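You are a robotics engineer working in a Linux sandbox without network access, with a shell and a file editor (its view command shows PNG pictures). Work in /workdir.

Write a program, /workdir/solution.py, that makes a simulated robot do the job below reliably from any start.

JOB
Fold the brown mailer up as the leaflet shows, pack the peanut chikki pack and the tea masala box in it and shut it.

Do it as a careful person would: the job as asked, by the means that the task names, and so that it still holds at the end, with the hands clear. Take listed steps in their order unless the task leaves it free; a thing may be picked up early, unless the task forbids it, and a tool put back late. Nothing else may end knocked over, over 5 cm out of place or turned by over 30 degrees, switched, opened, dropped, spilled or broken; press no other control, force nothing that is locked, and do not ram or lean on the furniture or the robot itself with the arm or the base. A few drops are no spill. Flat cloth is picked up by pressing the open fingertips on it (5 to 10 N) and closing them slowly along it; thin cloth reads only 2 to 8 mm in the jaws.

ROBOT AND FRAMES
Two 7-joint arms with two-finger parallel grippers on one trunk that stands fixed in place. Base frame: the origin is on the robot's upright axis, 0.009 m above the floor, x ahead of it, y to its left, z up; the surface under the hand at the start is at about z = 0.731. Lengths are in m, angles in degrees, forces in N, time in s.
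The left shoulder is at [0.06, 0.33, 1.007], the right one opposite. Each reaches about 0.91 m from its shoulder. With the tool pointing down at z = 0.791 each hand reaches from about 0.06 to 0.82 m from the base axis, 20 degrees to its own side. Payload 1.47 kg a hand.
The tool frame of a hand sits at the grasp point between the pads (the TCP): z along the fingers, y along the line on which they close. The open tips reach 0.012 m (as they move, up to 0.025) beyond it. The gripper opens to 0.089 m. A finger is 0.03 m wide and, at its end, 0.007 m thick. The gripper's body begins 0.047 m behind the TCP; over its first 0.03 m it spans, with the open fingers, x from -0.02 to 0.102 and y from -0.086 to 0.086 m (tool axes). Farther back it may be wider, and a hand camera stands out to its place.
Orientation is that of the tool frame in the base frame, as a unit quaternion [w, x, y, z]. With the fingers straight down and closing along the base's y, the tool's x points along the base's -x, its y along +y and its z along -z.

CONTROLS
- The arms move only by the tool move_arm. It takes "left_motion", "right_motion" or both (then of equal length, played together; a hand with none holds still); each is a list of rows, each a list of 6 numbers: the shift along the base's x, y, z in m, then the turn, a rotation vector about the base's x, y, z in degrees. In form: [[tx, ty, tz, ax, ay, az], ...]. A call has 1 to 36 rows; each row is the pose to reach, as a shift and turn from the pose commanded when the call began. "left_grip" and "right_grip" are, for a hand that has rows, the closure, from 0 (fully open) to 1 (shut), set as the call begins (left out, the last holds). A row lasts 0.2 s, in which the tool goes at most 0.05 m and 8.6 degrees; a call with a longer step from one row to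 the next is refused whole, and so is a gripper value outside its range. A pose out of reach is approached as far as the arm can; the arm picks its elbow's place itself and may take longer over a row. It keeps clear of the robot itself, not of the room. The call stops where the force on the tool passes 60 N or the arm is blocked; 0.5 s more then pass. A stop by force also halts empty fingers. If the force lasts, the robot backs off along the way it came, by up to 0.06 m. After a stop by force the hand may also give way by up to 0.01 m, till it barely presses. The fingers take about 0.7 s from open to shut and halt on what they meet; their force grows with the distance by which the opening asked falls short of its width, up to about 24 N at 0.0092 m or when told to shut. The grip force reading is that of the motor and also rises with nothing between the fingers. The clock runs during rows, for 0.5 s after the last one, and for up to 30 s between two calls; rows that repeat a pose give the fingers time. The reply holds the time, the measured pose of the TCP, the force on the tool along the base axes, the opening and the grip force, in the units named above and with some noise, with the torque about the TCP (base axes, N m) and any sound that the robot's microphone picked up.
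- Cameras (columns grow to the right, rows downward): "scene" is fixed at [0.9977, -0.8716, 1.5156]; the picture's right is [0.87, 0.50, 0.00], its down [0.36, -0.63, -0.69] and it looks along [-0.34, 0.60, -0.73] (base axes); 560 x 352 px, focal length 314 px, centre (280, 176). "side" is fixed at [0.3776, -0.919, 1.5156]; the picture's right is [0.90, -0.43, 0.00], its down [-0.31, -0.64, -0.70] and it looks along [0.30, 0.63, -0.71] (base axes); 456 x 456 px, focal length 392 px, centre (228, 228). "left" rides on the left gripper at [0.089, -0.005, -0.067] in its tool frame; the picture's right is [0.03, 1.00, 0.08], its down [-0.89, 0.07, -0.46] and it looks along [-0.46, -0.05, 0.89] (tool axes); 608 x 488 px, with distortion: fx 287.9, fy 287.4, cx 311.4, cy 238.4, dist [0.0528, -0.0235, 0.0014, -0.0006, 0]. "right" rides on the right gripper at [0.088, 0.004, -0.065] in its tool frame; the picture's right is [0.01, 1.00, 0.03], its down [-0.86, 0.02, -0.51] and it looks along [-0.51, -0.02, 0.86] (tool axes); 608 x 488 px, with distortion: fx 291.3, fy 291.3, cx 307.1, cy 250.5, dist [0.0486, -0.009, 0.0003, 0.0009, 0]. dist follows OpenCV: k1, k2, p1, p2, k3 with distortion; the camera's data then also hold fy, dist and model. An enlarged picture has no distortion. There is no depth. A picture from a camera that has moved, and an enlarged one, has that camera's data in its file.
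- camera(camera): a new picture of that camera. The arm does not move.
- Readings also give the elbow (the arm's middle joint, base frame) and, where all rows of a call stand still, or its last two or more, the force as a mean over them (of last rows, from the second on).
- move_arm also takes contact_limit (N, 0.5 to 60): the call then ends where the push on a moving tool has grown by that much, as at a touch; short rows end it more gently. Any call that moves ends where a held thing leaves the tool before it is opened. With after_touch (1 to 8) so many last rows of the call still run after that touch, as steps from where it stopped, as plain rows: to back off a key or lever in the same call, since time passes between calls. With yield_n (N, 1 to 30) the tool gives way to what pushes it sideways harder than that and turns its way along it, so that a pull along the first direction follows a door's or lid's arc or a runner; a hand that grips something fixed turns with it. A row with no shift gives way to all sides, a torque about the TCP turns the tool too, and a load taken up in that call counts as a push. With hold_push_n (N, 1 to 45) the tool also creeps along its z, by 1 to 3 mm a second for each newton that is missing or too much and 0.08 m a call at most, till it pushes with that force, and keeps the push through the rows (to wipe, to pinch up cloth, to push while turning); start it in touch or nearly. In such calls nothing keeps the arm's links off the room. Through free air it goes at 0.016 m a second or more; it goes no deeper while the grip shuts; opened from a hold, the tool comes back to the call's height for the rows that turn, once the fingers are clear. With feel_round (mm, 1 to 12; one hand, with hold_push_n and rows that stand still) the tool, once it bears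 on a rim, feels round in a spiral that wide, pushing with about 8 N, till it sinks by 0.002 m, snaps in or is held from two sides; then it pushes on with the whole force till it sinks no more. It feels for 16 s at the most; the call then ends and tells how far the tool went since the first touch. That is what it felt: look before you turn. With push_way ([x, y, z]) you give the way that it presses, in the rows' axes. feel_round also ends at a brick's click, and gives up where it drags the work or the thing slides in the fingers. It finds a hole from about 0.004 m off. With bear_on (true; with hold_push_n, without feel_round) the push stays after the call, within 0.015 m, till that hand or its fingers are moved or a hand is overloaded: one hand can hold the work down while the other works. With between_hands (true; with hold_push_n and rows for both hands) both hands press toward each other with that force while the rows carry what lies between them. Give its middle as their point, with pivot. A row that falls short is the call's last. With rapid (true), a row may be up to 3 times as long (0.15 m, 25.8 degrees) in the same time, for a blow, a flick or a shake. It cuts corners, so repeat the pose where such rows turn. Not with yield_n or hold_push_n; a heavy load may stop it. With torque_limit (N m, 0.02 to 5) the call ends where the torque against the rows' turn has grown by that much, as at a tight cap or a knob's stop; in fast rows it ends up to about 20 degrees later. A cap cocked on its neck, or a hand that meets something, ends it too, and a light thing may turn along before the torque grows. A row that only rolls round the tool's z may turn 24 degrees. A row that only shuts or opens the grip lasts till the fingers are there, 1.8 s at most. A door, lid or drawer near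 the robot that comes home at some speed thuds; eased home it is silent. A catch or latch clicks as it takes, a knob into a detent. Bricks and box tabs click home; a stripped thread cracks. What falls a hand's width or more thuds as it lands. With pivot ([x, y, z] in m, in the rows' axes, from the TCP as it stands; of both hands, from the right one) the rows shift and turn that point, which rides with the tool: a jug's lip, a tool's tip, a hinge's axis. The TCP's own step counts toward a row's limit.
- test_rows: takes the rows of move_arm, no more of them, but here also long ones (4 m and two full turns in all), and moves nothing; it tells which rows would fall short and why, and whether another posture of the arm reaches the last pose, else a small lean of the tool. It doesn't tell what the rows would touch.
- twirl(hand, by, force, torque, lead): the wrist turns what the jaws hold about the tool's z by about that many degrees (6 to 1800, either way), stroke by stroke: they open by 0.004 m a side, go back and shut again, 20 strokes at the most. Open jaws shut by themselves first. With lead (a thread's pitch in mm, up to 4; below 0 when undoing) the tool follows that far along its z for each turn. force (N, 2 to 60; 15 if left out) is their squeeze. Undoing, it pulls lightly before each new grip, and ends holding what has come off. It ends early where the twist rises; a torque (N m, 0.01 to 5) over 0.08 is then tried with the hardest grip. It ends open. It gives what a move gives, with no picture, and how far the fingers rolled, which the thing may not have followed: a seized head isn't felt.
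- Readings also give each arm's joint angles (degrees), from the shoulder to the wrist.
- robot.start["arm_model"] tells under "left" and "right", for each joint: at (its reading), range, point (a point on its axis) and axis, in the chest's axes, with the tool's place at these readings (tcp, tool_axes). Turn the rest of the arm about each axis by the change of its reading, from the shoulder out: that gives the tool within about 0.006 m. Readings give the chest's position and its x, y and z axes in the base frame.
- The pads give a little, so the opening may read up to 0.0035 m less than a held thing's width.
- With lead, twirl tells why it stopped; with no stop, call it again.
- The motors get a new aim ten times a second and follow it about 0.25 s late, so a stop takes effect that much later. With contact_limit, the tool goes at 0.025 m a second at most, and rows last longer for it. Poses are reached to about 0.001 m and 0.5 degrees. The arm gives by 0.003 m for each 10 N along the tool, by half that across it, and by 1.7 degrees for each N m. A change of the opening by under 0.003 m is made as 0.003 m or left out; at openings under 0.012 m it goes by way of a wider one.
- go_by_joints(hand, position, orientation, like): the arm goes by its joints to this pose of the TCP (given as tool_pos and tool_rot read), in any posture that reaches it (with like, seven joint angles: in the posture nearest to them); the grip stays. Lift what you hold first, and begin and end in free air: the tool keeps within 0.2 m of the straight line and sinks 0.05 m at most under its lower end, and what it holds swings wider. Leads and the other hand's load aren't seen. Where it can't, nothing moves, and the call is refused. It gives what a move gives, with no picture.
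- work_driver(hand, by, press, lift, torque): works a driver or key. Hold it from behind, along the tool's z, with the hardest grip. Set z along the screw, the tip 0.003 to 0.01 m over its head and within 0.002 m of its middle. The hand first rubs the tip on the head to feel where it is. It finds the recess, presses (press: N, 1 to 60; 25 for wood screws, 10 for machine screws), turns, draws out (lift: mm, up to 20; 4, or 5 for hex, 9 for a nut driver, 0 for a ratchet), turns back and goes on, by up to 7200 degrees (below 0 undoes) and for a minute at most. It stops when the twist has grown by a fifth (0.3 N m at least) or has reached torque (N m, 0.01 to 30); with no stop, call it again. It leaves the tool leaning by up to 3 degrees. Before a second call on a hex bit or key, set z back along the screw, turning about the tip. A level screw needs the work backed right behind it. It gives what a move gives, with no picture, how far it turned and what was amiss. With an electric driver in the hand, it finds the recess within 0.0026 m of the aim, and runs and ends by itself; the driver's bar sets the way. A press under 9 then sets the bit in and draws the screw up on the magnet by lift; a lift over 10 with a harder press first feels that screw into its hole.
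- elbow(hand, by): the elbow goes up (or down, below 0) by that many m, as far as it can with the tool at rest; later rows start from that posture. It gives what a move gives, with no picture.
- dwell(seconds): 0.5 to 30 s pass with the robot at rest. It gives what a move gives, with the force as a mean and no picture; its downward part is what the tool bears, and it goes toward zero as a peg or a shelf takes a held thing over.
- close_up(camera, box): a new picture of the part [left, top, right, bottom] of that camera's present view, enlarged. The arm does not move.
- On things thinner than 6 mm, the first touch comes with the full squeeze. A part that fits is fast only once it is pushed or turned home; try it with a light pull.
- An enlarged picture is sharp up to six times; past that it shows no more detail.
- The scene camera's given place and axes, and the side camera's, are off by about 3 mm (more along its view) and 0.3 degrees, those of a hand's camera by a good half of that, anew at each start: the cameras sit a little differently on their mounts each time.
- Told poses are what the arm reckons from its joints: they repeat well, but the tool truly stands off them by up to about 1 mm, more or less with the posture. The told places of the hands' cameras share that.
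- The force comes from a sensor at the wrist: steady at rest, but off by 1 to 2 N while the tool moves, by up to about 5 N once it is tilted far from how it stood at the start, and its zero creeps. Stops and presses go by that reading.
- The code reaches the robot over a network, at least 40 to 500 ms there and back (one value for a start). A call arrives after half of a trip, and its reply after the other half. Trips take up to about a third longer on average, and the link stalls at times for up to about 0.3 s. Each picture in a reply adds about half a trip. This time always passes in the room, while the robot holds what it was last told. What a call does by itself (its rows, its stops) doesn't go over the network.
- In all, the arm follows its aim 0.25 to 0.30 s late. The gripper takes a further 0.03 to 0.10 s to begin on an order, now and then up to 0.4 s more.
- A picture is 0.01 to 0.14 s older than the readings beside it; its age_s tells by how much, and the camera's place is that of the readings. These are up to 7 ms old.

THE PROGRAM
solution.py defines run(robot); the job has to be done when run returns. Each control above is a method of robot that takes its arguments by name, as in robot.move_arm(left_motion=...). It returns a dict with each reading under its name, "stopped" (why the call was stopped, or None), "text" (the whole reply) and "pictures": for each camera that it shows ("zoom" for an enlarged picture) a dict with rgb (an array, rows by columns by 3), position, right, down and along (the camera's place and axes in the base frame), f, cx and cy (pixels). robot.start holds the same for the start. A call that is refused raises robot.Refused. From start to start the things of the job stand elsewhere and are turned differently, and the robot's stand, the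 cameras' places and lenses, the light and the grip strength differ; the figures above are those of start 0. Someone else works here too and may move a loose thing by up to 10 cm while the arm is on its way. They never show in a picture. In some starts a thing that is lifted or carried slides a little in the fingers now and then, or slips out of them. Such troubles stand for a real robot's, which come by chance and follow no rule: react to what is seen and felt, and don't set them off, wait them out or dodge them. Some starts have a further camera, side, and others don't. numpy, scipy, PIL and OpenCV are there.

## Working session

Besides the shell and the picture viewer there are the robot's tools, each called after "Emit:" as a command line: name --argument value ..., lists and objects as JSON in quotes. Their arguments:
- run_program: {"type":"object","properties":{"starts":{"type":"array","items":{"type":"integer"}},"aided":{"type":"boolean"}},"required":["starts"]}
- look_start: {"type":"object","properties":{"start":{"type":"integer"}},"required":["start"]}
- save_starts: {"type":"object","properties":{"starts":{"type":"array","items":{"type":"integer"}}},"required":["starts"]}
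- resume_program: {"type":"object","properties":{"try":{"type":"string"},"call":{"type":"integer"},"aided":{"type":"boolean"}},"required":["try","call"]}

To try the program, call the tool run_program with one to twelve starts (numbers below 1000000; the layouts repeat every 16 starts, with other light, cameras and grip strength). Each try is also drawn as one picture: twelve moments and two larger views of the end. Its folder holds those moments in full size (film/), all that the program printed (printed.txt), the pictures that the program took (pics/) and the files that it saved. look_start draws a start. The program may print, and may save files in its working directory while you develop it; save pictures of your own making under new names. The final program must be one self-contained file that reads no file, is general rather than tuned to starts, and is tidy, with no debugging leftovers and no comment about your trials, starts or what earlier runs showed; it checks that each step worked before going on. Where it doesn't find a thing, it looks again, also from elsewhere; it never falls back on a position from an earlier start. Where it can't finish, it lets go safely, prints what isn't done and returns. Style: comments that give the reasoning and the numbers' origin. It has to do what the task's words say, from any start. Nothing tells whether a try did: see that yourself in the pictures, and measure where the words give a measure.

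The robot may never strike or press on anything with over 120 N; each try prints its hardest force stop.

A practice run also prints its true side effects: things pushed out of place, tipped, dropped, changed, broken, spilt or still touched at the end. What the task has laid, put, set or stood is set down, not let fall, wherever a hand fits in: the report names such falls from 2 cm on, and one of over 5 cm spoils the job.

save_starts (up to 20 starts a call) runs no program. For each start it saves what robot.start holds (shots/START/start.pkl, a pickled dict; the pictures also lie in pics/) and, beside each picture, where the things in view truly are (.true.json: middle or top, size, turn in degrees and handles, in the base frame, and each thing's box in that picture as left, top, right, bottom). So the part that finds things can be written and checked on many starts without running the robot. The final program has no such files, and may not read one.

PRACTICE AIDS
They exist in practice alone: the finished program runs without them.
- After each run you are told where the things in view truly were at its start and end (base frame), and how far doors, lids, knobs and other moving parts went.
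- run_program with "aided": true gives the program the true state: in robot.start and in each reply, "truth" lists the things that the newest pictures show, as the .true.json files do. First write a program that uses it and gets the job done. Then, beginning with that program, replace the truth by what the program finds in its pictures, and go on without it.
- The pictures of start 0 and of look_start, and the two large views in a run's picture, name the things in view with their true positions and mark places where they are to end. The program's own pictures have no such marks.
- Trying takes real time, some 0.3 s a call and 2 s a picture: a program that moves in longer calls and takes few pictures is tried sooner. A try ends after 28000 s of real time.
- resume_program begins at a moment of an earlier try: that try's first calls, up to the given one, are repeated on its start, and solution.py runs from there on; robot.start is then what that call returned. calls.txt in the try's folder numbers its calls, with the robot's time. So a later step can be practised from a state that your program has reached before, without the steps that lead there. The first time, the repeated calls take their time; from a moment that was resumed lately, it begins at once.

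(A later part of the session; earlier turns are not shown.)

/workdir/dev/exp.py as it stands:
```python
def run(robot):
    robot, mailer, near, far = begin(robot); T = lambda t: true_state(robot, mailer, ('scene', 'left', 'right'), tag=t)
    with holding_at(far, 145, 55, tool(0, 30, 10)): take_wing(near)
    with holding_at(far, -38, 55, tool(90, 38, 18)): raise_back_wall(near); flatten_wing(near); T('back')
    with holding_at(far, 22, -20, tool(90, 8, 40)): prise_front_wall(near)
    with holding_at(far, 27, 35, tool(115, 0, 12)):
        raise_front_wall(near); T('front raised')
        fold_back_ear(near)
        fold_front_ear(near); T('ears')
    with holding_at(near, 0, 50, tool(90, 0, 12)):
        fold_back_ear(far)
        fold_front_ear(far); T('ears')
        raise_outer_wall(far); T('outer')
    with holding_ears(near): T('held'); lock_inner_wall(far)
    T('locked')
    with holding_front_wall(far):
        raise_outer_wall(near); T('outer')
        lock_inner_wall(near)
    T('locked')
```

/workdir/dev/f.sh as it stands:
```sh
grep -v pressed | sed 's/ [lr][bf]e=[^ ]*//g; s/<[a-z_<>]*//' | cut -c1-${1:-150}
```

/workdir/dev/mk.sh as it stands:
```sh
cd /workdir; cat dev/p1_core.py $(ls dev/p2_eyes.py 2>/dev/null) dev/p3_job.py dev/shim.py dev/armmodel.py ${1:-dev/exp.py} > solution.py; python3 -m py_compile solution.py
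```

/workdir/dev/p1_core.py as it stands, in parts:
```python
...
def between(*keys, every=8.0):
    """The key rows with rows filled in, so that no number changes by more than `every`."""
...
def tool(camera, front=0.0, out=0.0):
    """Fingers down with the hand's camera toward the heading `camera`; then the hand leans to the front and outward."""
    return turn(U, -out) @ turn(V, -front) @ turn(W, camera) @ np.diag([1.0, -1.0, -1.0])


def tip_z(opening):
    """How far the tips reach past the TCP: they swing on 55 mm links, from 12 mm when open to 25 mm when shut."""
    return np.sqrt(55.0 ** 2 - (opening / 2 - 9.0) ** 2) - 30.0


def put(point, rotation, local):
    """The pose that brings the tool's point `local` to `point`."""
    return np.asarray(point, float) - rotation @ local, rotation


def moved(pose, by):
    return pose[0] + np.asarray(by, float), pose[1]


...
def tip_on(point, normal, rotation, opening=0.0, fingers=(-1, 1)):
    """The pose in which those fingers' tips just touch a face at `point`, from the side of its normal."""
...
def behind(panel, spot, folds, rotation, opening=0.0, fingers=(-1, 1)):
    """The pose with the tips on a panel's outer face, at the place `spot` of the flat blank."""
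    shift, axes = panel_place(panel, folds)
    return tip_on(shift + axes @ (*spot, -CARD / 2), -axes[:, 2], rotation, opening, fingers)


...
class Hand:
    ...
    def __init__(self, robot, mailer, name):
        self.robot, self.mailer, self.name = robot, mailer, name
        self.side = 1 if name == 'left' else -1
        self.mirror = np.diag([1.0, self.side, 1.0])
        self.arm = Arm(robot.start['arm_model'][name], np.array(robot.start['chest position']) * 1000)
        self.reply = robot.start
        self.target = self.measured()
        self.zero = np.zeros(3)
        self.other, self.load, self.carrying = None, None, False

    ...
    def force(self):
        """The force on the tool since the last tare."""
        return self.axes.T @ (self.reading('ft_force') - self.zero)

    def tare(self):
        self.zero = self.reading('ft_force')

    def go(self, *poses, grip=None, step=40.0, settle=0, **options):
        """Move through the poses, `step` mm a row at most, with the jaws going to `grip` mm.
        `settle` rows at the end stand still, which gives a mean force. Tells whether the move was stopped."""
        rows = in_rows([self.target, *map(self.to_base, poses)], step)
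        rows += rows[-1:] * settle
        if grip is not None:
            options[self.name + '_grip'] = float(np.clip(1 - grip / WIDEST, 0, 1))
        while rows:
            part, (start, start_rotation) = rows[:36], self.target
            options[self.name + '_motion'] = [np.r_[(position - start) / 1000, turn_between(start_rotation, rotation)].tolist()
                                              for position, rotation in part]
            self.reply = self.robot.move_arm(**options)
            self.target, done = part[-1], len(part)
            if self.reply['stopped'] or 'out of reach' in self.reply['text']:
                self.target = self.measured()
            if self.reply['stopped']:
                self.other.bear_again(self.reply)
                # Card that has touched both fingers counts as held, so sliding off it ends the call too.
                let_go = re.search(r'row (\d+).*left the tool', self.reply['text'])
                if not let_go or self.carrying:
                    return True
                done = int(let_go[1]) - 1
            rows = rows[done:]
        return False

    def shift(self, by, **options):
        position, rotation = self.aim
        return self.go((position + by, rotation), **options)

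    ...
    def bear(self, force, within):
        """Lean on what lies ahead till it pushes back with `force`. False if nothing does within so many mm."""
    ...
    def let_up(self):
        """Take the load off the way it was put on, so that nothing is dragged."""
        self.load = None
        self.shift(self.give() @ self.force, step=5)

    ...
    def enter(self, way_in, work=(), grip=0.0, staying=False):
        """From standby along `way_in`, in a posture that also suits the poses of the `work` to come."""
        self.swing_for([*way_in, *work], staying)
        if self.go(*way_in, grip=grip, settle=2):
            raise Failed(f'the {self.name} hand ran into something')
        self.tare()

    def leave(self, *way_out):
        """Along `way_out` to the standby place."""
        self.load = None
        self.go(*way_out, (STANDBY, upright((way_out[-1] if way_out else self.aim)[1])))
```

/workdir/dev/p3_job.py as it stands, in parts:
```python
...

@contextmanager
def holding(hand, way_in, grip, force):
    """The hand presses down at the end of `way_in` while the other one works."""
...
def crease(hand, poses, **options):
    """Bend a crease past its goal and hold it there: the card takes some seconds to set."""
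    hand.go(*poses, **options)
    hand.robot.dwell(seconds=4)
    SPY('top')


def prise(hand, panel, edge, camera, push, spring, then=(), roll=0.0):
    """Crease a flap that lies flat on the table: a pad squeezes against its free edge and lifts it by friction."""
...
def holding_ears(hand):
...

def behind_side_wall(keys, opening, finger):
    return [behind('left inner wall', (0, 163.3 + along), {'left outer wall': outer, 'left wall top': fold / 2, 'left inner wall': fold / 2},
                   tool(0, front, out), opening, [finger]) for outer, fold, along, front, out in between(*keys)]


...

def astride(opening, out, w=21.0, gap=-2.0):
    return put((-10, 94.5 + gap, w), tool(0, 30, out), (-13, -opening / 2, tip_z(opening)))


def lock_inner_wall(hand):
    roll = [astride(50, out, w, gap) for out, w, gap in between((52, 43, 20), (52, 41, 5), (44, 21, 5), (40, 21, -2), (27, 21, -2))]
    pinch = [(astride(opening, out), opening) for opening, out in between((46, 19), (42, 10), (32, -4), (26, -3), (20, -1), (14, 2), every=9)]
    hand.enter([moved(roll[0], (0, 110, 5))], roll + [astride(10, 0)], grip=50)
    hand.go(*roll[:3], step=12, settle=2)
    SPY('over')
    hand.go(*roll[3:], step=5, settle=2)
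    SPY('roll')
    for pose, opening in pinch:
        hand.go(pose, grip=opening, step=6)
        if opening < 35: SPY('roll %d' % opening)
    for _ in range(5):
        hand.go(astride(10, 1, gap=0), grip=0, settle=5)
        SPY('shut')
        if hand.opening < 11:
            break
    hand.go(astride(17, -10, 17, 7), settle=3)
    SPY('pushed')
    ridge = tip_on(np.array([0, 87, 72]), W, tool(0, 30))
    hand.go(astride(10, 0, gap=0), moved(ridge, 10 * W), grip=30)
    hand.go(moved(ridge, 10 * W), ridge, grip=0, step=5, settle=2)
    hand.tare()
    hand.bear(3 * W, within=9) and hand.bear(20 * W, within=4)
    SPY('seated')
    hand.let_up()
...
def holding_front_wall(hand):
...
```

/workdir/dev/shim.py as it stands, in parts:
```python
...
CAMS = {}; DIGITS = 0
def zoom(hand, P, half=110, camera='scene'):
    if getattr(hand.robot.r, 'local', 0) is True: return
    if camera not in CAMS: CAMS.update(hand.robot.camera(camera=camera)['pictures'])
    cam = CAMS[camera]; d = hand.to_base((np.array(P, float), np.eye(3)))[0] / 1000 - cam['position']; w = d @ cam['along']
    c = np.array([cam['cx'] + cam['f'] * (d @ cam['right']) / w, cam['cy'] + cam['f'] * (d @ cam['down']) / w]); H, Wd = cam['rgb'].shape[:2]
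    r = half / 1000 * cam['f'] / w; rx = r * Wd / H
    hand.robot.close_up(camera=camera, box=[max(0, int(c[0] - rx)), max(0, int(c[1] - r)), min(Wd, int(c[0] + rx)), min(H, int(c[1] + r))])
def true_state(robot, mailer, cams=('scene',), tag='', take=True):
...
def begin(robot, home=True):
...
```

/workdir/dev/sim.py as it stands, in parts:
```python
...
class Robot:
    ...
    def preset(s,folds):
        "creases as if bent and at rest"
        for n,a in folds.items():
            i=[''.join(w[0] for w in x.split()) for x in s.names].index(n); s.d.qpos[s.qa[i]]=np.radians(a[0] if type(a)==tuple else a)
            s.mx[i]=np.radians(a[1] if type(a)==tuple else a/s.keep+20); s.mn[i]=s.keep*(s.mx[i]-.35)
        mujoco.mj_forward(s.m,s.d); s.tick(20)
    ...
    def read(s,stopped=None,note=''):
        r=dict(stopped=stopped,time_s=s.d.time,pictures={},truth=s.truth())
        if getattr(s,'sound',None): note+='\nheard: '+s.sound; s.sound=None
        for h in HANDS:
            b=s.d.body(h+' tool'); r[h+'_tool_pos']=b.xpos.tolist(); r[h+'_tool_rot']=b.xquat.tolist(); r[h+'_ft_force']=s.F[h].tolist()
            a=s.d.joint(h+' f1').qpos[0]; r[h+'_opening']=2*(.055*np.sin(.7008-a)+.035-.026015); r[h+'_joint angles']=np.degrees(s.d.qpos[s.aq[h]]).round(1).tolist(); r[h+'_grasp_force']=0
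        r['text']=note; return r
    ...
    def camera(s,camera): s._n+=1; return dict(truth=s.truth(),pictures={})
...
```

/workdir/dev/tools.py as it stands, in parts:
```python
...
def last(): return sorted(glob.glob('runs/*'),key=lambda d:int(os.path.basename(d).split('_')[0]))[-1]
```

```bash
cd /workdir && cat > dev/sw.py <<'E'
"compact view of side-wall angles from a log on stdin"
import sys,re
out=[]; last={}
for l in sys.stdin:
    if 'TRUTH' in l and 'pressed' not in l:
        d=dict(re.findall(r'(\w+)=(-?[\d.]+)',l)); tag=l.split('TRUTH')[1].split('#')[0].strip(); s=''
        for k in 'lr':
            t=[d.get(k+n,'-') for n in ('ow','wt','iw')]
            if t!=['-']*3 and (k not in last or any(a!=b and ('-' in (a,b) or abs(float(a)-float(b))>2.5) for a,b in zip(t,last[k]))): s+=' %s %s'%(k,'/'.join(t)); last[k]=t
        if tag in ('held','locked'): s+=' walls %s/%s'%(d.get('fw'),d.get('bw'))
        if s: out.append(tag+s)
    elif 'heard' in l: out.append('CLICK')
    elif re.search('stopped|Error|Failed|reach',l): out.append(l.strip()[:140])
print('; '.join(out))
E
cat > dev/exp3.py <<'E'
def run(robot):
    loc = getattr(robot, 'local', 0) is True
    if loc: robot.preset({'bw':(60,131),'fw':(64,131),'lbe':91,'lfe':91,'rbe':94,'rfe':95})
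    robot, mailer, near, far = begin(robot, loc); T = lambda t: true_state(robot, mailer, ('scene', 'left', 'right'), tag=t); T('')
    if not loc: near.shift(120 * W); near.leave(); T('out')
    with holding_ears(near):
        T('held')
        raise_outer_wall(far); T('outer')
        lock_inner_wall(far); zoom(near, (0, 0, 50), 90)
    T('locked'); zoom(near, (0, 0, 50), 90)
    with holding_front_wall(far):
        raise_outer_wall(near); T('outer')
        lock_inner_wall(near)
    T('locked'); zoom(near, (0, 0, 50), 120)
E
python3 - <<'E'
s=open('/workdir/dev/p3_job.py').read()
a=s.index('def behind_side_wall'); b=s.index('@contextmanager\ndef holding_front_wall')
s=s[:a]+'''def behind_side_wall(*keys):
    return [behind('left inner wall', (0, 163.3 + along), {'left outer wall': outer, 'left wall top': top, 'left inner wall': inner},
                   tool(0, front, out), 60, [-1]) for outer, top, inner, along, front, out in between(*keys)]


def raise_outer_wall(hand):
    under = [tip_on(np.array([0, v, w]), W, tool(0, 0, 45), 60, [-1]) for v, w in ((240, 17), (230, 2), (212, 2))]
    lift = behind_side_wall((5, 15, 23, 46, 10, 45), (25, 15, 25, 40, 25, 45), (88, 15, 25, 12, 25, 45), (89, 70, 30, 8, 25, 35))
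    prise(hand, 'left wall top', (0, 223.5), 0, 6, 1.7, under + lift)
    SPY('prised')
    hand.go(moved(hand.aim, (0, 35, 0)), *under, grip=60, step=15)
    crease(hand, lift, step=18)
    back = behind_side_wall((89, 70, 30, 8, 25, 35), (35, 25, 15, 25, 25, 45))
    hand.leave(*back, moved(back[-1], (0, 60, 50)))


def astride(opening, out, w, gap):
    return put((-10, 94.5 + gap, w), tool(0, 30, out), (-13, -opening / 2, tip_z(opening)))


def lock_inner_wall(hand):
    over = [astride(50, 52, 43, 20), astride(50, 52, 41, 5)]
    roll = [astride(30, *key) for key in between((52, 41, 5), (50, 30, 4), (48, 29, -1), (30, 29, -2))]
    hand.enter([moved(over[0], (0, 110, 5))], over + roll + [astride(10, 0, 20, 0)], grip=50)
    hand.go(*over, step=12)
    SPY('over')
    hand.go(*roll, grip=30, step=5, settle=8)
    SPY('roll')
    for opening, out, w, gap in ((30, 12, 29, -2), (36, -3, 29, -2), (32, -4, 21, -2), (26, -3, 20, -2), (20, -2, 19, -2), (14, -2, 17, -2)):
        hand.go(astride(opening, out, w, gap), grip=opening, step=6)
        SPY('o%d' % opening)
    for _ in range(5):
        hand.go(astride(10, -1, 15, 0), grip=0, settle=5)
        SPY('shut')
        if hand.opening < 11:
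            break
    hand.bear(30 * W, within=6)
    SPY('pushed')
    ridge = tip_on(np.array([0, 87, 72]), W, tool(0, 30))
    hand.go(hand.aim, grip=13)
    hand.go(astride(10, 0, 21, 0), moved(ridge, 10 * W), grip=30)
    SPY('open')
    hand.go(moved(ridge, 10 * W), ridge, grip=0, step=5, settle=2)
    hand.tare()
    hand.bear(3 * W, within=9) and hand.bear(20 * W, within=4)
    SPY('seated')
    hand.let_up()
    hand.leave(moved(ridge, (-30, 0, 50)))


'''+s[b:]
open('/workdir/dev/p3_job.py','w').write(s)
E
cat > dev/tops.sh <<'E'
cd /workdir; for p in "$@"; do echo $p; done | OMP_NUM_THREADS=1 xargs -P2 -I{} sh -c 'echo "{}: $(python3 dev/loc.py {} away=1 | python3 dev/sw.py)"'
E
sh dev/mk.sh dev/exp3.py; sh dev/tops.sh "3 top=1.3" "12 top=0.9"
```

```text
3 top=1.3: held walls 81/89; prised r -/9/47; top r 73/10/83; outer r 36/-/44; over r 83/7/74; roll r 84/11/120; o30 r 84/15/119; o36 r 90/14/131; o32 r 90/14/138; o26 r 90/18/139; o20 r 90/28/136; o14 r 90/39/133; shut r 90/51/129; open r 48/23/80; seated r 44/28/95; locked r 47/22/77 walls 76/71; prised l -/9/46; top l 76/10/81; outer l 38/-/42; over l 86/7/70; roll l 90/10/129; o30 l 90/11/132; o32 l 91/20/130; o26 l 90/26/129; o20 l 90/32/128; o14 l 90/39/128; shut l 90/52/127; pushed l 89/55/125; open l 48/24/77; seated l 46/30/91; locked l 45/24/77 walls 71/66
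12 top=0.9: held walls 81/89; prised r -/45/10; top r 57/99/10; outer r 24/55/-; over r 84/60/2; roll r 92/69/41; o30 r 88/66/79; o36 r 90/64/84; o32 r 91/63/90; o26 r 91/61/98; o20 r 90/61/106; o14 r 90/61/112; shut r 89/61/120; pushed r 89/63/117; open r 49/50/62; seated r 52/52/66; locked r 49/51/65 walls 76/72; prised l -/45/10; top l 60/96/9; outer l 26/53/-; over l 88/58/2; roll l 96/67/42; o36 l 90/62/83; o32 l 89/59/102; o26 l 89/59/111; o20 l 89/58/115; o14 l 89/54/116; shut l 89/56/124; open l 51/47/64 r 46/50/64; seated l 53/47/69; locked walls 72/66
```

```bash
cd /workdir && python3 - <<'E'
s=open('/workdir/dev/p3_job.py').read()
a=s.index('def raise_outer_wall'); b=s.index('    for _ in range(5):\n        hand.go(astride(10, -1')
s=s[:a]+'''def raise_outer_wall(hand):
    under = [tip_on(np.array([0, v, w]), W, tool(0, 0, 45), 60, [-1]) for v, w in ((240, 17), (230, 2), (212, 2))]
    lift = behind_side_wall((5, 15, 23, 44, 10, 45), (25, 15, 25, 40, 25, 45), (88, 15, 25, 44, 25, 45), (89, 65, 35, 50, 25, 35))
    prise(hand, 'left wall top', (0, 223.5), 0, 6, 1.7, under + lift)
    SPY('prised')
    hand.go(moved(hand.aim, (0, 35, 0)), *under, grip=60, step=15)
    crease(hand, lift, step=18)
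    back = behind_side_wall((89, 65, 35, 50, 25, 35), (35, 20, 15, 50, 25, 45))
    hand.leave(*back, moved(back[-1], (0, 60, 50)))


def astride(opening, out, w, gap):
    return put((-10, 94.5 + gap, w), tool(0, 30, out), (-13, -opening / 2, tip_z(opening)))


def lock_inner_wall(hand):
    over = [astride(46, 55, 43, 20), astride(46, 55, 38, 9)]
    iron = [astride(46, 55, w, gap) for w, gap in ((26, 8), (17, 4), (10, 0))]
    roll = [astride(46, *key) for key in between((55, 14, 0), (40, 19, -2), (25, 21, -2))]
    hand.enter([moved(over[0], (0, 110, 5))], over + roll + [astride(10, 0, 20, 0)], grip=46)
    hand.go(*over, step=12)
    SPY('over')
    hand.go(*iron, step=3, settle=12)
    SPY('iron')
    hand.go(*roll, step=5)
    SPY('roll')
    for opening, out, w, gap in ((42, 10, 21, -2), (37, 3, 20, -2), (32, -4, 19, -2), (26, -3, 18, -2), (20, -2, 17, -2), (14, -2, 16, -2)):
        hand.go(astride(opening, out, w, gap), grip=opening, step=6)
        SPY('o%d' % opening)
'''+s[b:]
open('/workdir/dev/p3_job.py','w').write(s)
E
sh dev/mk.sh dev/exp3.py; sh dev/tops.sh "3 top=1.4" "12 top=0.9" "1 top=1.4 mu_pad=.6" "2 top=1.2 mu_pad=1.4"; grep -E "lock_inner" /tmp/loc3/log.txt | head -12 | sh dev/f.sh
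```

```text
12 top=0.9: held walls 81/89; prised r -/45/10; top r 87/80/15; outer r 44/42/2; over r 79/69/8; iron r 86/73/42; roll r 87/79/47; o42 r 86/81/59; o37 r 87/80/68; o32 r 88/78/81; o26 r 88/75/89; o20 r 88/75/95; o14 r 89/74/100; CLICK; shut r 90/80/101; pushed r 90/82/98; seated r 89/85/96; locked r 89/82/99 walls 82/89; prised l -/45/10; top l 90/78/16; outer l 47/41/4; over l 82/65/10; iron l 88/85/42; roll l 90/83/45; o42 l 89/83/56; o37 l 89/83/64; o32 l 91/82/73; o26 l 91/81/80; o20 l 90/80/87; o14 l 91/73/98; CLICK; shut l 90/79/102; open l 89/82/99; locked walls 82/82
3 top=1.4: held walls 81/89; prised r -/8/48; top r 90/9/81; outer r 38/-/42; over r 86/7/70; iron r 89/9/116; roll r 90/8/120; o42 r 90/9/130; o37 r 90/9/137; o32 r 90/11/142; o26 r 90/20/139; o20 r 90/28/136; o14 r 90/39/133; shut r 90/51/129; open r 48/27/81; seated r 43/30/93; locked r 46/25/77 walls 76/70; prised l -/8/46; top l 91/9/84; outer l 38/-/45; over l 85/7/74; iron l 90/9/115; roll l 91/8/121; o42 l 91/9/130; o37 l 90/13/132; o32 l 91/23/129; o26 l 90/28/129; o20 l 90/33/129; o14 l 90/40/129; shut l 90/52/127; open l 48/24/76; seated l 47/29/91; locked l 48/24/75 walls 71/65
2 top=1.2 mu_pad=1.4: held walls 80/86; prised r 2/10/45; top r 90/30/61; outer r 37/10/29; over r 87/24/48; iron r 90/83/41; roll r 90/75/54; o42 r 90/81/58; o37 r 90/83/64; o32 r 90/85/71; o26 r 90/78/83; o20 r 90/74/94; o14 r 90/72/102; CLICK; shut r 90/79/102; seated r 89/83/98; locked r 89/80/101 walls 82/82; #105  bear r [-60.2  50.5  50. ] F [-3.1  4.1 12.3] o3 [' stopped force'] R.pad-fw:18; #106  bear r [-59.1  48.9  49.2] F [-2.7  3.3 10.3] o3 [' stopped force'] R.pad-fw:16; locked walls 81/82
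1 top=1.4 mu_pad=.6: held walls 80/88; prised l 2/9/45; top l 90/9/81; outer l 38/-/42; over l 87/6/70; iron l 85/9/121; roll l 90/8/121; o42 l 89/8/130; o37 l 89/8/137; o32 l 90/13/140; o26 l 90/23/137; o20 l 90/31/135; o14 l 90/40/132; shut l 90/51/129; pushed l 90/54/126; open l 47/33/80; seated l 49/35/86; locked l 48/33/80 walls 76/70; prised r 2/8/46; top r 91/9/84; outer r 48/-/44; #126 swing_for enter<lock_inner_wall r [-130.   260.   230.1] F [0. 0. 0.] o60 ['poor reach 11 [-59. -62.  55. 138.  46.  89.  11.]']; over r 86/6/72; iron r 87/8/120; roll l 46/32/77; o42 r 90/9/130; o37 r 90/12/133; o32 r 91/23/129; o26 r 90/29/128; o20 r 90/35/128; o14 r 90/41/128; shut r 90/53/127; open r 48/24/76; seated r 42/29/92; locked r 42/24/76 walls 72/65
#60  enter r [-10.3 233.1  82.1] F [0. 0. 0.] o46  L.body-lfe:0
#61  lock_inner_wall r [ -9.9 112.4  74.7] F [-1.   0.6  4.3] o47  L.body-lfe:1 R.finger-riw:2 R.pad-riw:4
#63  lock_inner_wall r [ -8.9 102.5  50.9] F [-2.2  1.4 20.1] o48  L.body-lfe:4 R.pad-riw:21 R.pad-row:6
#65  lock_inner_wall r [-10.1  84.1  55.5] F [-0.2  1.3  1. ] o47  L.body-lfe:2 R.pad-riw:10 R.pad-row:7
#67  lock_inner_wall r [-10.5  77.7  51.5] F [-0.2  1.3  0.4] o43  L.body-lfe:2 R.pad-row:8 R.pad-riw:4
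#69  lock_inner_wall r [-10.5  76.6  49. ] F [-0.   1.2  0.9] o38  L.body-lfe:2 R.pad-row:9 R.pad-riw:4
#71  lock_inner_wall r [-10.5  77.6  46.5] F [0.3 5.3 1.7] o34  L.body-lfe:3 R.pad-row:21 R.pad-riw:18 R.pad-rwt:3
#73  lock_inner_wall r [-10.5  80.1  46.8] F [0.3 1.8 1.8] o28  L.body-lfe:2 R.pad-row:13 R.pad-rwt:7 R.pad-riw:12
#75  lock_inner_wall r [-10.4  82.7  47.1] F [0.1 1.2 3. ] o22  L.body-lfe:2 R.pad-row:12 R.pad-riw:6 R.pad-rwt:1
#77  lock_inner_wall r [-10.3  85.6  46.4] F [0.  0.2 3.1] o16  L.body-lfe:2 R.pad-row:16 R.pad-riw:7
#79  lock_inner_wall r [-10.4  89.8  46. ] F [-0.8 -2.1  4.1] o9  L.body-lfe:2 R.pad-row:21 R.pad-riw:29
#83  lock_inner_wall r [-14.   88.   36.7] F [-0.7  0.9 16.4] o13  L.body-lfe:3 R.pad-row:10 R.pad-riw:8 R.body-rwt:28
```

```bash
cd /workdir && python3 - <<'E'
s=open('/workdir/dev/p3_job.py').read()
a=s.index('def astride'); b=s.index('@contextmanager\ndef holding_front_wall')
s=s[:a]+'''def astride(opening, out, w=21.0, gap=-2.0):
    return put((1, 94.5 + gap, w), tool(0, 35, out), (-13, -opening / 2, tip_z(opening)))


def lock_inner_wall(hand):
    roll = [astride(50, *key) for key in between((52, 43, 20), (52, 41, 5), (44, 21, 5), (40, 21, -2), (27, 21, -2))]
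    pinch = between((46, 19, 21), (42, 10, 21), (32, -4, 20), (26, -3, 19), (20, -1, 18), (14, 0, 17), every=9)
    hand.enter([moved(roll[0], (0, 110, 5))], roll + [astride(10, 0)], grip=50)
    hand.go(*roll[:3], step=12)
    hand.go(*roll[3:], step=5)
    SPY('roll')
    for opening, out, w in pinch:
        hand.go(astride(opening, out, w), grip=opening, step=6)
    for _ in range(5):
        hand.go(astride(10, 0, 16, 0), grip=GRIP, settle=5)
        SPY('shut')
        if hand.opening < 11.5:
            break
    for _ in range(8):
        hand.shift(-2.5 * W, settle=3); SPY('down')
        if hand.force[2] > 32 or 'click' in hand.reply['text']: break
    hand.go(hand.aim, grip=24, settle=2)
    SPY('open')
    hand.leave(astride(10, 0, gap=0), moved(astride(10, 0, gap=0), (-20, 0, 80)))


GRIP = 9
'''+s[b:]
open('/workdir/dev/p3_job.py','w').write(s)
E
sh dev/mk.sh dev/exp3.py; sh dev/tops.sh "3 top=1.4" "12 top=0.9" "1 top=1.3 mu_pad=.6" "2 top=1.2 mu_pad=1.4"; grep -E "lock_inner" /tmp/loc3/log.txt | sed -n 10,22p | sh dev/f.sh
```

```text
12 top=0.9: held walls 81/89; prised r -/45/10; top r 87/80/15; outer r 44/42/2; roll r 87/79/45; shut r 89/73/103; shut r 89/72/108; down r 89/78/102; CLICK; down r 89/81/99; locked walls 82/85; prised l -/45/10; top l 90/77/16; outer l 48/40/4; #117 swing_for enter<lock_inner_wall l [-130.  260.  230.] F [0. 0. 0.] o60 ['poor reach 11 [  8. -18.   9. 135.   3.  63.  42.]']; roll l 90/83/38; shut l 89/71/107; #149  leave<lock_inner_wall l [-123.7  270.4  230.5] F [0. 0. 0.] o24 ['left hand out of reach row 9 by 19 q [   9.   12.   10.  103.  175. ; locked l 46/43/59 walls 81/82
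3 top=1.4: held walls 81/89; prised r -/8/48; top r 90/9/81; outer r 38/-/42; roll r 90/10/113; shut r 90/48/129; down r 90/51/127; down r 90/55/124; down r 89/64/116; open r 89/71/106; locked r 46/34/81 walls 76/69; prised l -/8/47; top l 91/9/84; outer l 38/-/45; roll l 91/10/114; shut l 89/49/126; shut r 45/32/78; down l 89/52/124; down l 89/55/121; open l 89/55/113; locked l 47/24/75 walls 70/64
2 top=1.2 mu_pad=1.4: held walls 80/86; prised r 2/10/45; top r 90/30/61; outer r 37/10/29; #58 swing_for enter<lock_inner_wall r [-130.  260.  230.] F [0. 0. 0.] o60 ['poor reach 9 [-52. -43.  65. 126.  39.  79.  18.]']; roll r 90/56/68; shut r 90/55/124; down r 90/58/121; down r 90/61/118; down r 90/63/115; down r 90/68/111; down r 90/71/108; locked r 45/34/71 walls 76/69; prised l -/10/47; top l 91/31/62; outer l 48/12/31; roll l 92/57/65; shut l 89/52/123; shut r 44/32/68; down l 89/55/122; down l 89/58/119; open l 89/57/113; #161  leave<lock_inner_wall l [-130.  260.  230.] F [0. 0. 0.] o24 ['left hand out of reach row 8 by 6 q [ -46.   17.   51.  102.  165.  -62; locked l 47/27/70 walls 69/66
1 top=1.3 mu_pad=.6: held walls 80/87; prised l 2/9/44; top l 90/10/80; outer l 38/-/41; roll l 90/11/113; shut l 90/50/128; down l 90/53/126; down l 90/56/123; down l 89/65/115; down l 89/77/104; CLICK; open l 89/82/98; locked l 89/79/101 walls 81/81; prised r 2/9/45; top r 90/9/84; outer r 38/-/44; #121 swing_for enter<lock_inner_wall r [-130.   260.   230.1] F [0. 0. 0.] o60 ['poor reach 10 [-59. -62.  55. 138.  46.  89.  12.]']; roll r 90/10/114; shut r 90/50/128; down r 90/53/125; down r 90/62/117; down r 90/70/109; locked r 46/34/78 walls 81/81
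#70  lock_inner_wall r [-2.6 85.8 45.4] F [-0.3  2.3  0.8] o16  L.body-lfe:2 R.pad-row:9 R.pad-riw:7
#71  lock_inner_wall r [-2.5 89.1 44.5] F [-0.1 -0.4  0.9] o10  L.body-lfe:2 R.pad-row:12 R.pad-riw:8
#73  lock_inner_wall r [-2.4 89.1 44. ] F [-1.5  0.3  4.1] o10  L.body-lfe:2 R.pad-row:4 R.pad-riw:4
#75  lock_inner_wall r [-2.1 89.3 43.3] F [-1.9 -0.1  6.6] o10  L.body-lfe:5 R.pad-row:4 R.pad-riw:4 R.body-rwt:4
#77  lock_inner_wall r [-2.  89.3 43.1] F [-3.2 -0.7 10.1] o10  L.body-lfe:2 R.pad-row:3 R.body-rwt:7 R.pad-riw:4
#79  lock_inner_wall r [-1.9 89.4 42.9] F [-4.5 -0.3 13.8] o10  L.body-lfe:2 R.pad-row:2 R.body-rwt:11 R.pad-riw:3
#81  lock_inner_wall r [-1.7 89.4 42.8] F [-5.6  0.3 17.3] o10  L.body-lfe:2 R.pad-row:2 R.body-rwt:14 R.pad-riw:3
#83  lock_inner_wall r [-1.4 89.5 42.5] F [-6.6  0.7 20.7] o10  L.body-lfe:2 R.pad-row:2 R.body-rwt:18 R.pad-riw:2
#85  lock_inner_wall r [-1.1 89.5 42.2] F [-7.5  0.8 24. ] o10  L.body-lfe:2 R.pad-row:4 R.body-rwt:21 R.pad-riw:2
#87  lock_inner_wall r [-0.7 89.8 41.5] F [-7.8  1.1 26.5] o10  L.body-lfe:2 R.pad-row:6 R.body-rwt:23 R.pad-riw:1
#89  lock_inner_wall r [-0.3 89.1 40.7] F [-6.   0.4 24.8] o24  L.body-lfe:2 R.body-rwt:26 R.pad-riw:1
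#91  leave r [-129.9  260.   230. ] F [0. 0. 0.] o24  L.body-lfe:5 R.body-rwt:23 R.pad-riw:5 R.pad-row:6 R.pad-rwt:2
#123  lock_inner_wall l [ -1.  105.2  77.5] F [-0.1  1.   1.6] o50  L.finger-liw:1 L.pad-liw:3
```

```bash
cd /workdir && python3 - <<'E'
s=open('/workdir/dev/p3_job.py').read()
a=s.index('    for _ in range(8):\n        hand.shift(-2.5'); b=s.index('    hand.go(hand.aim, grip=24, settle=2)')
s=s[:a]+'''    for force in (8, 15, 22, 28, 32):
        hand.bear(force * W, within=8); SPY('down')
        if hand.clicked: break
    zoom(hand, (0, 80, 60), 70); zoom(hand, (0, 80, 60), 70, 'side')
    hand.let_up()
'''+s[b:]
s=s.replace("    hand.go(*roll[:3], step=12)\n","    hand.clicked = False\n    hand.go(*roll[:3], step=12)\n")
open('/workdir/dev/p3_job.py','w').write(s)
s=open('/workdir/dev/p1_core.py').read()
s=s.replace("self.other, self.load, self.carrying = None, None, False","self.other, self.load, self.carrying, self.clicked = None, None, False, False")
s=s.replace("            self.target, done = part[-1], len(part)\n","            self.clicked |= 'click' in self.reply['text']\n            self.target, done = part[-1], len(part)\n")
open('/workdir/dev/p1_core.py','w').write(s)
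s=open('/workdir/dev/shim.py').read()
s=s.replace("    if camera not in CAMS: CAMS.update(hand.robot.camera(camera=camera)['pictures'])\n","    try:\n        if camera not in CAMS: CAMS.update(hand.robot.camera(camera=camera)['pictures'])\n    except hand.robot.Refused: return\n")
open('/workdir/dev/shim.py','w').write(s)
E
sh dev/mk.sh dev/exp3.py; sed -n 110,117p runs/028_start12/calls.txt | cut -c1-120
```

```text
110 313.3 s move_arm
111 313.8 s camera
112 314.5 s camera
113 315.2 s camera
114 320.1 s go_by_joints
115 323.1 s move_arm
116 324.7 s move_arm
117 326.3 s move_arm
```

Emit:
resume_program --try "028_start12" --call 114 --aided true

```text
start 12: the program ran to its end; ended at 602 s after 173 calls; force stops 0; side effects: none; picture: runs/029_start12/film.png
truly, at the start (base frame, m): brown mailer middle [0.593, -0.021, 0.738], turned -80.0 degrees; peanut chikki pack middle [0.574, -0.325, 0.744], turned -109.0 degrees; brown mailer inside top [0.596, -0.02, 0.739], turned -80.0 degrees; tea masala box middle [0.658, 0.285, 0.746], turned -80.0 degrees; brown mailer right front ear middle [0.53, -0.147, 0.738], turned to -0.0 degrees (shut 90.0, open 0.0); brown mailer left front ear middle [0.49, 0.077, 0.738], turned to -0.0 degrees (shut 90.0, open 0.0); brown mailer front wall middle [0.509, -0.036, 0.738], turned to 0.0 degrees (shut 90.0, open 0.0); brown mailer left inner wall middle [0.558, 0.171, 0.738], turned to 0.0 degrees (shut 90.0, open 0.0); brown mailer left wall top middle [0.564, 0.137, 0.738], turned to 0.0 degrees (shut 90.0, open 0.0); brown mailer left outer wall middle [0.57, 0.103, 0.738], turned to -0.0 degrees (shut 90.0, open 0.0); brown mailer right outer wall middle [0.615, -0.144, 0.738], turned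 to -0.0 degrees (shut 90.0, open 0.0); brown mailer right wall top middle [0.621, -0.178, 0.738], turned to 0.0 degrees (shut 90.0, open 0.0); brown mailer right inner wall middle [0.627, -0.212, 0.738], turned to 0.0 degrees (shut 90.0, open 0.0); brown mailer left back ear middle [0.655, 0.106, 0.738], turned to 0.0 degrees (shut 90.0, open 0.0); brown mailer right back ear middle [0.695, -0.118, 0.738], turned to 0.0 degrees (shut 90.0, open 0.0); brown mailer back wall middle [0.677, -0.005, 0.738], turned to -0.0 degrees (shut 90.0, open 0.0)
truly, at the end (base frame, m): brown mailer middle [0.605, -0.024, 0.738], turned -80.0 degrees; peanut chikki pack middle [0.574, -0.325, 0.744], turned -109.0 degrees; brown mailer inside top [0.609, -0.023, 0.739], turned -80.0 degrees; tea masala box middle [0.658, 0.285, 0.746], turned -80.0 degrees; brown mailer right wall top middle [0.629, -0.153, 0.791], turned to 56.9 degrees (shut 90.0, open 0.0); brown mailer right inner wall middle [0.623, -0.123, 0.802], turned to 55.7 degrees (shut 90.0, open 0.0); brown mailer left wall top middle [0.589, 0.065, 0.802], turned to 69.7 degrees (shut 90.0, open 0.0); brown mailer right front ear middle [0.588, -0.12, 0.771], turned to 87.0 degrees (shut 90.0, open 0.0); brown mailer left lid wing middle [0.655, 0.092, 0.852], turned to 2.6 degrees (shut 90.0, open 0.0); brown mailer left front ear middle [0.555, 0.058, 0.771], turned to 89.5 degrees (shut 90.0, open 0.0); brown mailer right lid wing middle [0.694, -0.115, 0.852], turned to 0.4 degrees (shut 90.0, open 0.0); brown mailer right outer wall middle [0.626, -0.135, 0.763], turned to 51.9 degrees (shut 90.0, open 0.0); brown mailer left outer wall middle [0.589, 0.068, 0.769], turned to 89.7 degrees (shut 90.0, open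 0.0); brown mailer left inner wall middle [0.59, 0.06, 0.772], turned to 108.0 degrees (shut 90.0, open 0.0); brown mailer left back ear middle [0.623, 0.071, 0.771], turned to 89.5 degrees (shut 90.0, open 0.0); brown mailer right back ear middle [0.656, -0.107, 0.771], turned to 87.1 degrees (shut 90.0, open 0.0)
truly, parts that move: brown mailer right front ear turns from 90 (shut) to 0 (open) degrees: -0 at the start, -0 to 162.3 on the way, 87 at the end; brown mailer left front ear turns from 90 (shut) to 0 (open) degrees: -0 at the start, -0 to 158.1 on the way, 89.5 at the end; brown mailer front wall turns from 90 (shut) to 0 (open) degrees: 0 at the start, 0 to 129.8 on the way, 81.9 at the end; brown mailer left inner wall turns from 90 (shut) to 0 (open) degrees: 0 at the start, 0 to 108.4 on the way, 108 at the end; brown mailer left wall top turns from 90 (shut) to 0 (open) degrees: 0 at the start, -0.1 to 93.2 on the way, 69.7 at the end; brown mailer left outer wall turns from 90 (shut) to 0 (open) degrees: -0 at the start, -0 to 90.7 on the way, 89.7 at the end; brown mailer right outer wall turns from 90 (shut) to 0 (open) degrees: -0 at the start, -0 to 90.5 on the way, 51.9 at the end; brown mailer right wall top turns from 90 (shut) to 0 (open) degrees: 0 at the start, 0 to 98.9 on the way, 56.9 at the end
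```

```bash
cd /workdir
python3 dev/sw.py < runs/029_start12/log.txt; grep -E "lock_inner|TRUTH (shut|down|open)" runs/029_start12/log.txt | sed 's/|.*//; s/ [lr]lw=[^ ]*//g' | sh dev/f.sh 130 | sed -n 8,48p
```

```text
held walls 85/88; prised r -/28/30; top r 90/68/31; roll r 90/93/27; shut r 89/83/84; shut r 89/81/87; shut r 89/79/90; down r 89/77/93; open r 89/75/96; locked walls None/None; prised l -/23/35 r 87/69/75; top l 90/64/35; outer l 50/-/17 r 87/72/73; roll l 90/89/31; shut l 89/79/90; shut l 90/77/93 r 88/75/71; shut l 90/75/96; down l 89/74/99; open l 90/70/108; locked r 52/57/56 walls 82/None
#73  lock_inner_wall r [-1.8 81.9 48.4] F [0.7 0.3 3.4] o23  
#74  lock_inner_wall r [-2.  84.1 48.4] F [ 1.3 -0.5  5.4] o21  
#75  lock_inner_wall r [-1.8 84.9 48.5] F [ 0.5 -3.8  9. ] o20  
  TRUTH shut #76 fw=88 riw=84 row=89 rwt=83 
#77  lock_inner_wall r [-1.8 85.4 48.5] F [-1.7 -3.3  8.8] o20  
  TRUTH shut #78 fw=88 riw=85 row=89 rwt=82 
#79  lock_inner_wall r [-1.9 85.8 48.6] F [ 0.1 -2.6  8.4] o19  
  TRUTH shut #80 fw=88 riw=87 row=89 rwt=81 
#81  lock_inner_wall r [-1.9 86.  48.6] F [-0.9 -2.3  8.5] o19  
  TRUTH shut #82 fw=87 riw=88 row=89 rwt=80 
#83  lock_inner_wall r [-1.9 86.2 48.6] F [ 0.5 -2.1  8.5] o18  
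  TRUTH shut #84 fw=87 riw=90 row=89 rwt=79 
  TRUTH down #85 fw=87 riw=90 row=89 rwt=79 
  TRUTH down #87 fw=87 riw=91 row=89 rwt=78 
  TRUTH down #89 fw=87 riw=92 row=89 rwt=78 
  TRUTH down #91 fw=87 riw=92 row=89 rwt=78 
  TRUTH down #93 fw=87 riw=93 row=89 rwt=77 
#98  lock_inner_wall r [-1.9 87.9 47.7] F [ 0.2 -0.3  0.2] o24  
  TRUTH open #99 bw=90 fw=87 riw=96 row=89 rwt=75 
#133  lock_inner_wall l [ -2.1 104.6  76.8] F [-0.   0.7  0.5] o50  
#134  lock_inner_wall l [-1.6 83.6 56.2] F [-0.8  2.3  2.8] o51  
#136  lock_inner_wall l [-2.1 81.  54.4] F [-0.2  2.3  2.2] o46  
#137  lock_inner_wall l [-2.5 78.5 52.4] F [0.  3.8 2.6] o42  
#138  lock_inner_wall l [-3.  77.4 50.5] F [-0.2  3.5  2.9] o38  
#139  lock_inner_wall l [-2.  77.4 48.4] F [-0.2  5.2  4.3] o34  
#140  lock_inner_wall l [-2.3 79.7 49. ] F [2.5 1.8 2.7] o28  
#141  lock_inner_wall l [-2.5 82.9 49. ] F [0.8 2.6 4.8] o22  
#142  lock_inner_wall l [-2.6 85.1 49.3] F [0.1 1.3 5.8] o20  
#143  lock_inner_wall l [-2.8 85.8 49.1] F [ 0.3 -1.6  6.8] o18  
  TRUTH shut #144 bw=84 fw=84 liw=90 low=89 lwt=79 riw=71 row=87 rwt=74 
#145  lock_inner_wall l [-2.8 85.9 49.1] F [ 0.  -1.3  6.8] o18  
  TRUTH shut #146 bw=84 fw=84 liw=91 low=90 lwt=78 riw=71 row=88 rwt=74 
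#147  lock_inner_wall l [-2.7 86.1 49.1] F [-0.2 -0.6  6.7] o18  
  TRUTH shut #148 bw=84 fw=84 liw=93 low=90 lwt=77 riw=71 row=88 rwt=75 
#149  lock_inner_wall l [-2.7 86.2 49.1] F [ 0.1 -0.5  7.1] o17  
  TRUTH shut #150 bw=84 fw=84 liw=94 low=90 lwt=76 riw=70 row=88 rwt=75 
#151  lock_inner_wall l [-2.8 86.5 49.2] F [-0.2 -0.8  6.7] o17  
  TRUTH shut #152 bw=83 fw=84 liw=96 low=90 lwt=75 riw=70 row=88 rwt=75 
  TRUTH down #153 bw=83 fw=84 liw=96 low=90 lwt=75 riw=70 row=88 rwt=75 
  TRUTH down #155 bw=83 fw=84 liw=97 low=90 lwt=74 riw=70 row=88 rwt=75 
  TRUTH down #157 bw=83 fw=84 liw=98 low=90 lwt=74 riw=70 row=88 rwt=75 
```

```bash
cd /workdir && python3 - <<'E'
s=open('/workdir/dev/p3_job.py').read()
s=s.replace("(32, -4, 20), (26, -3, 19), (20, -1, 18), (14, 0, 17), every=9)","(32, -4, 19), (26, -3, 20), (20, -1, 23), (12, 0, 26), every=9)")
s=s.replace("hand.go(astride(10, 0, 16, 0), grip=GRIP, settle=5)","hand.go(astride(10, 0, 27, 0), grip=0, settle=5)")
s=s.replace("    for force in (8, 15, 22, 28, 32):","    hand.bear(8 * W, within=8); SPY('preload'); hand.go(hand.aim, grip=GRIP, settle=3); SPY('eased')\n    for force in (15, 22, 28, 32):")
s=s.replace("GRIP = 9","GRIP = 10")
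open('/workdir/dev/p3_job.py','w').write(s)
E
sh dev/mk.sh dev/exp3.py
```

```text
(no output)
```

Emit:
resume_program --try "028_start12" --call 114 --aided true

```text
start 12: the program ran to its end; ended at 614 s after 179 calls; force stops 0; side effects: none; picture: runs/030_start12/film.png
truly, at the start (base frame, m): brown mailer middle [0.593, -0.021, 0.738], turned -80.0 degrees; peanut chikki pack middle [0.574, -0.325, 0.744], turned -109.0 degrees; brown mailer inside top [0.596, -0.02, 0.739], turned -80.0 degrees; tea masala box middle [0.658, 0.285, 0.746], turned -80.0 degrees; brown mailer right front ear middle [0.53, -0.147, 0.738], turned to -0.0 degrees (shut 90.0, open 0.0); brown mailer left front ear middle [0.49, 0.077, 0.738], turned to -0.0 degrees (shut 90.0, open 0.0); brown mailer front wall middle [0.509, -0.036, 0.738], turned to 0.0 degrees (shut 90.0, open 0.0); brown mailer left inner wall middle [0.558, 0.171, 0.738], turned to 0.0 degrees (shut 90.0, open 0.0); brown mailer left wall top middle [0.564, 0.137, 0.738], turned to 0.0 degrees (shut 90.0, open 0.0); brown mailer left outer wall middle [0.57, 0.103, 0.738], turned to -0.0 degrees (shut 90.0, open 0.0); brown mailer right outer wall middle [0.615, -0.144, 0.738], turned to -0.0 degrees (shut 90.0, open 0.0); brown mailer right wall top middle [0.621, -0.178, 0.738], turned to 0.0 degrees (shut 90.0, open 0.0); brown mailer right inner wall middle [0.627, -0.212, 0.738], turned to 0.0 degrees (shut 90.0, open 0.0); brown mailer left back ear middle [0.655, 0.106, 0.738], turned to 0.0 degrees (shut 90.0, open 0.0); brown mailer right back ear middle [0.695, -0.118, 0.738], turned to 0.0 degrees (shut 90.0, open 0.0); brown mailer back wall middle [0.677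, -0.005, 0.738], turned to -0.0 degrees (shut 90.0, open 0.0)
truly, at the end (base frame, m): brown mailer middle [0.579, -0.009, 0.738], turned -82.0 degrees; peanut chikki pack middle [0.574, -0.325, 0.744], turned -109.0 degrees; brown mailer inside top [0.583, -0.008, 0.739], turned -82.0 degrees; tea masala box middle [0.658, 0.285, 0.746], turned -80.0 degrees; brown mailer left wall top middle [0.561, 0.121, 0.792], turned to 28.5 degrees (shut 90.0, open 0.0); brown mailer left inner wall middle [0.565, 0.095, 0.811], turned to 67.0 degrees (shut 90.0, open 0.0); brown mailer right wall top middle [0.598, -0.143, 0.788], turned to 36.4 degrees (shut 90.0, open 0.0); brown mailer right inner wall middle [0.594, -0.116, 0.807], turned to 66.1 degrees (shut 90.0, open 0.0); brown mailer left front ear middle [0.526, 0.075, 0.774], turned to 87.0 degrees (shut 90.0, open 0.0); brown mailer left outer wall middle [0.564, 0.102, 0.763], turned to 53.6 degrees (shut 90.0, open 0.0); brown mailer right front ear middle [0.551, -0.103, 0.774], turned to 91.3 degrees (shut 90.0, open 0.0); brown mailer right outer wall middle [0.595, -0.122, 0.761], turned to 48.5 degrees (shut 90.0, open 0.0); brown mailer left lid wing middle [0.663, 0.109, 0.844], turned to 2.5 degrees (shut 90.0, open 0.0); brown mailer right lid wing middle [0.692, -0.099, 0.844], turned to 5.7 degrees (shut 90.0, open 0.0); brown mailer left back ear middle [0.61, 0.087, 0.775], turned to 88.9 degrees (shut 90.0, open 0.0); brown mailer right back ear middle [0.636, -0.093, 0.775], turned to 86.6 degrees (shut 90.0, open 0.0)
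truly, parts that move: brown mailer right front ear turns from 90 (shut) to 0 (open) degrees: -0 at the start, -0 to 97.4 on the way, 91.3 at the end; brown mailer left front ear turns from 90 (shut) to 0 (open) degrees: -0 at the start, -0 to 111.9 on the way, 87 at the end; brown mailer front wall turns from 90 (shut) to 0 (open) degrees: 0 at the start, 0 to 92.6 on the way, 70.7 at the end; brown mailer left inner wall turns from 90 (shut) to 0 (open) degrees: 0 at the start, 0 to 112.2 on the way, 67 at the end; brown mailer left wall top turns from 90 (shut) to 0 (open) degrees: 0 at the start, 0 to 53.7 on the way, 28.5 at the end; brown mailer left outer wall turns from 90 (shut) to 0 (open) degrees: -0 at the start, -0 to 96 on the way, 53.6 at the end; brown mailer right outer wall turns from 90 (shut) to 0 (open) degrees: -0 at the start, -0.5 to 90.6 on the way, 48.5 at the end; brown mailer right wall top turns from 90 (shut) to 0 (open) degrees: 0 at the start, 0 to 71.2 on the way, 36.4 at the end
```

```bash
cd /workdir && python3 dev/sw.py < runs/030_start12/log.txt; grep -E "lock_inner|TRUTH (shut|down|open|prel|eased)|heard" runs/030_start12/log.txt | sed 's/|.*//; s/ [lr]lw=[^ ]*//g' | sh dev/f.sh 130 | sed -n 6,22p
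```

```text
held walls 89/93; prised r -/41/17; top r 90/71/21; outer r 49/-/-; #63 swing_for enter<lock_inner_wall r [-130.   259.9  229.6] F [-0.7 -0.   0. ] o60 ['poor reach 6 [-74. -19.  74. 121.  20.  65.  -0.]']; roll r 90/66/56; shut l 2/-/- r 90/54/123; preload r 90/58/122; eased r 90/55/121; down r 90/59/118; open r 90/56/110; locked r 51/38/72 walls 74/None; prised l -/34/25; top l 96/51/45; outer l 53/-/-; roll l 94/54/66; shut l 89/36/112; locked l 54/28/67 r 48/36/66 walls 71/None
#71  lock_inner_wall r [-1.1 77.9 47.6] F [ 1.9  4.  -0.3] o38  
#72  lock_inner_wall r [-1.4 77.7 45.4] F [ 2.2  5.  -0.3] o34  
#73  lock_inner_wall r [-1.4 80.2 46.9] F [ 2.9  4.8 -0.1] o29  
#74  lock_inner_wall r [-1.9 85.  49.2] F [ 2.6  4.8 -1.8] o24  
#75  lock_inner_wall r [-2.  89.5 51. ] F [ 2.7  3.9 -3.3] o19  
#76  lock_inner_wall r [-2.7 95.6 51.3] F [ 1.5  6.2 -2.9] o11  
  TRUTH shut #77 bw=78 fw=90 low=2 riw=123 row=90 rwt=54 
  TRUTH preload #80 bw=79 fw=90 riw=122 row=90 rwt=58 
#81  lock_inner_wall r [ -4.4 100.5  45.7] F [-0.9  2.   0. ] o12  
  TRUTH eased #82 bw=80 fw=90 riw=121 row=90 rwt=55 
  TRUTH down #84 bw=80 fw=90 riw=121 row=90 rwt=55 
  TRUTH down #86 bw=80 fw=90 riw=120 row=90 rwt=57 
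  TRUTH down #88 bw=80 fw=90 riw=118 row=90 rwt=59 
  TRUTH down #90 bw=80 fw=90 riw=116 row=90 rwt=61 
#95  lock_inner_wall r [ -3.4 100.2  42.2] F [-0.4 -2.3  0. ] o25  
  TRUTH open #96 bw=81 fw=90 riw=110 row=90 rwt=56 
#130  lock_inner_wall l [ -1.6 105.   77. ] F [0.3 1.1 0.5] o50  
```

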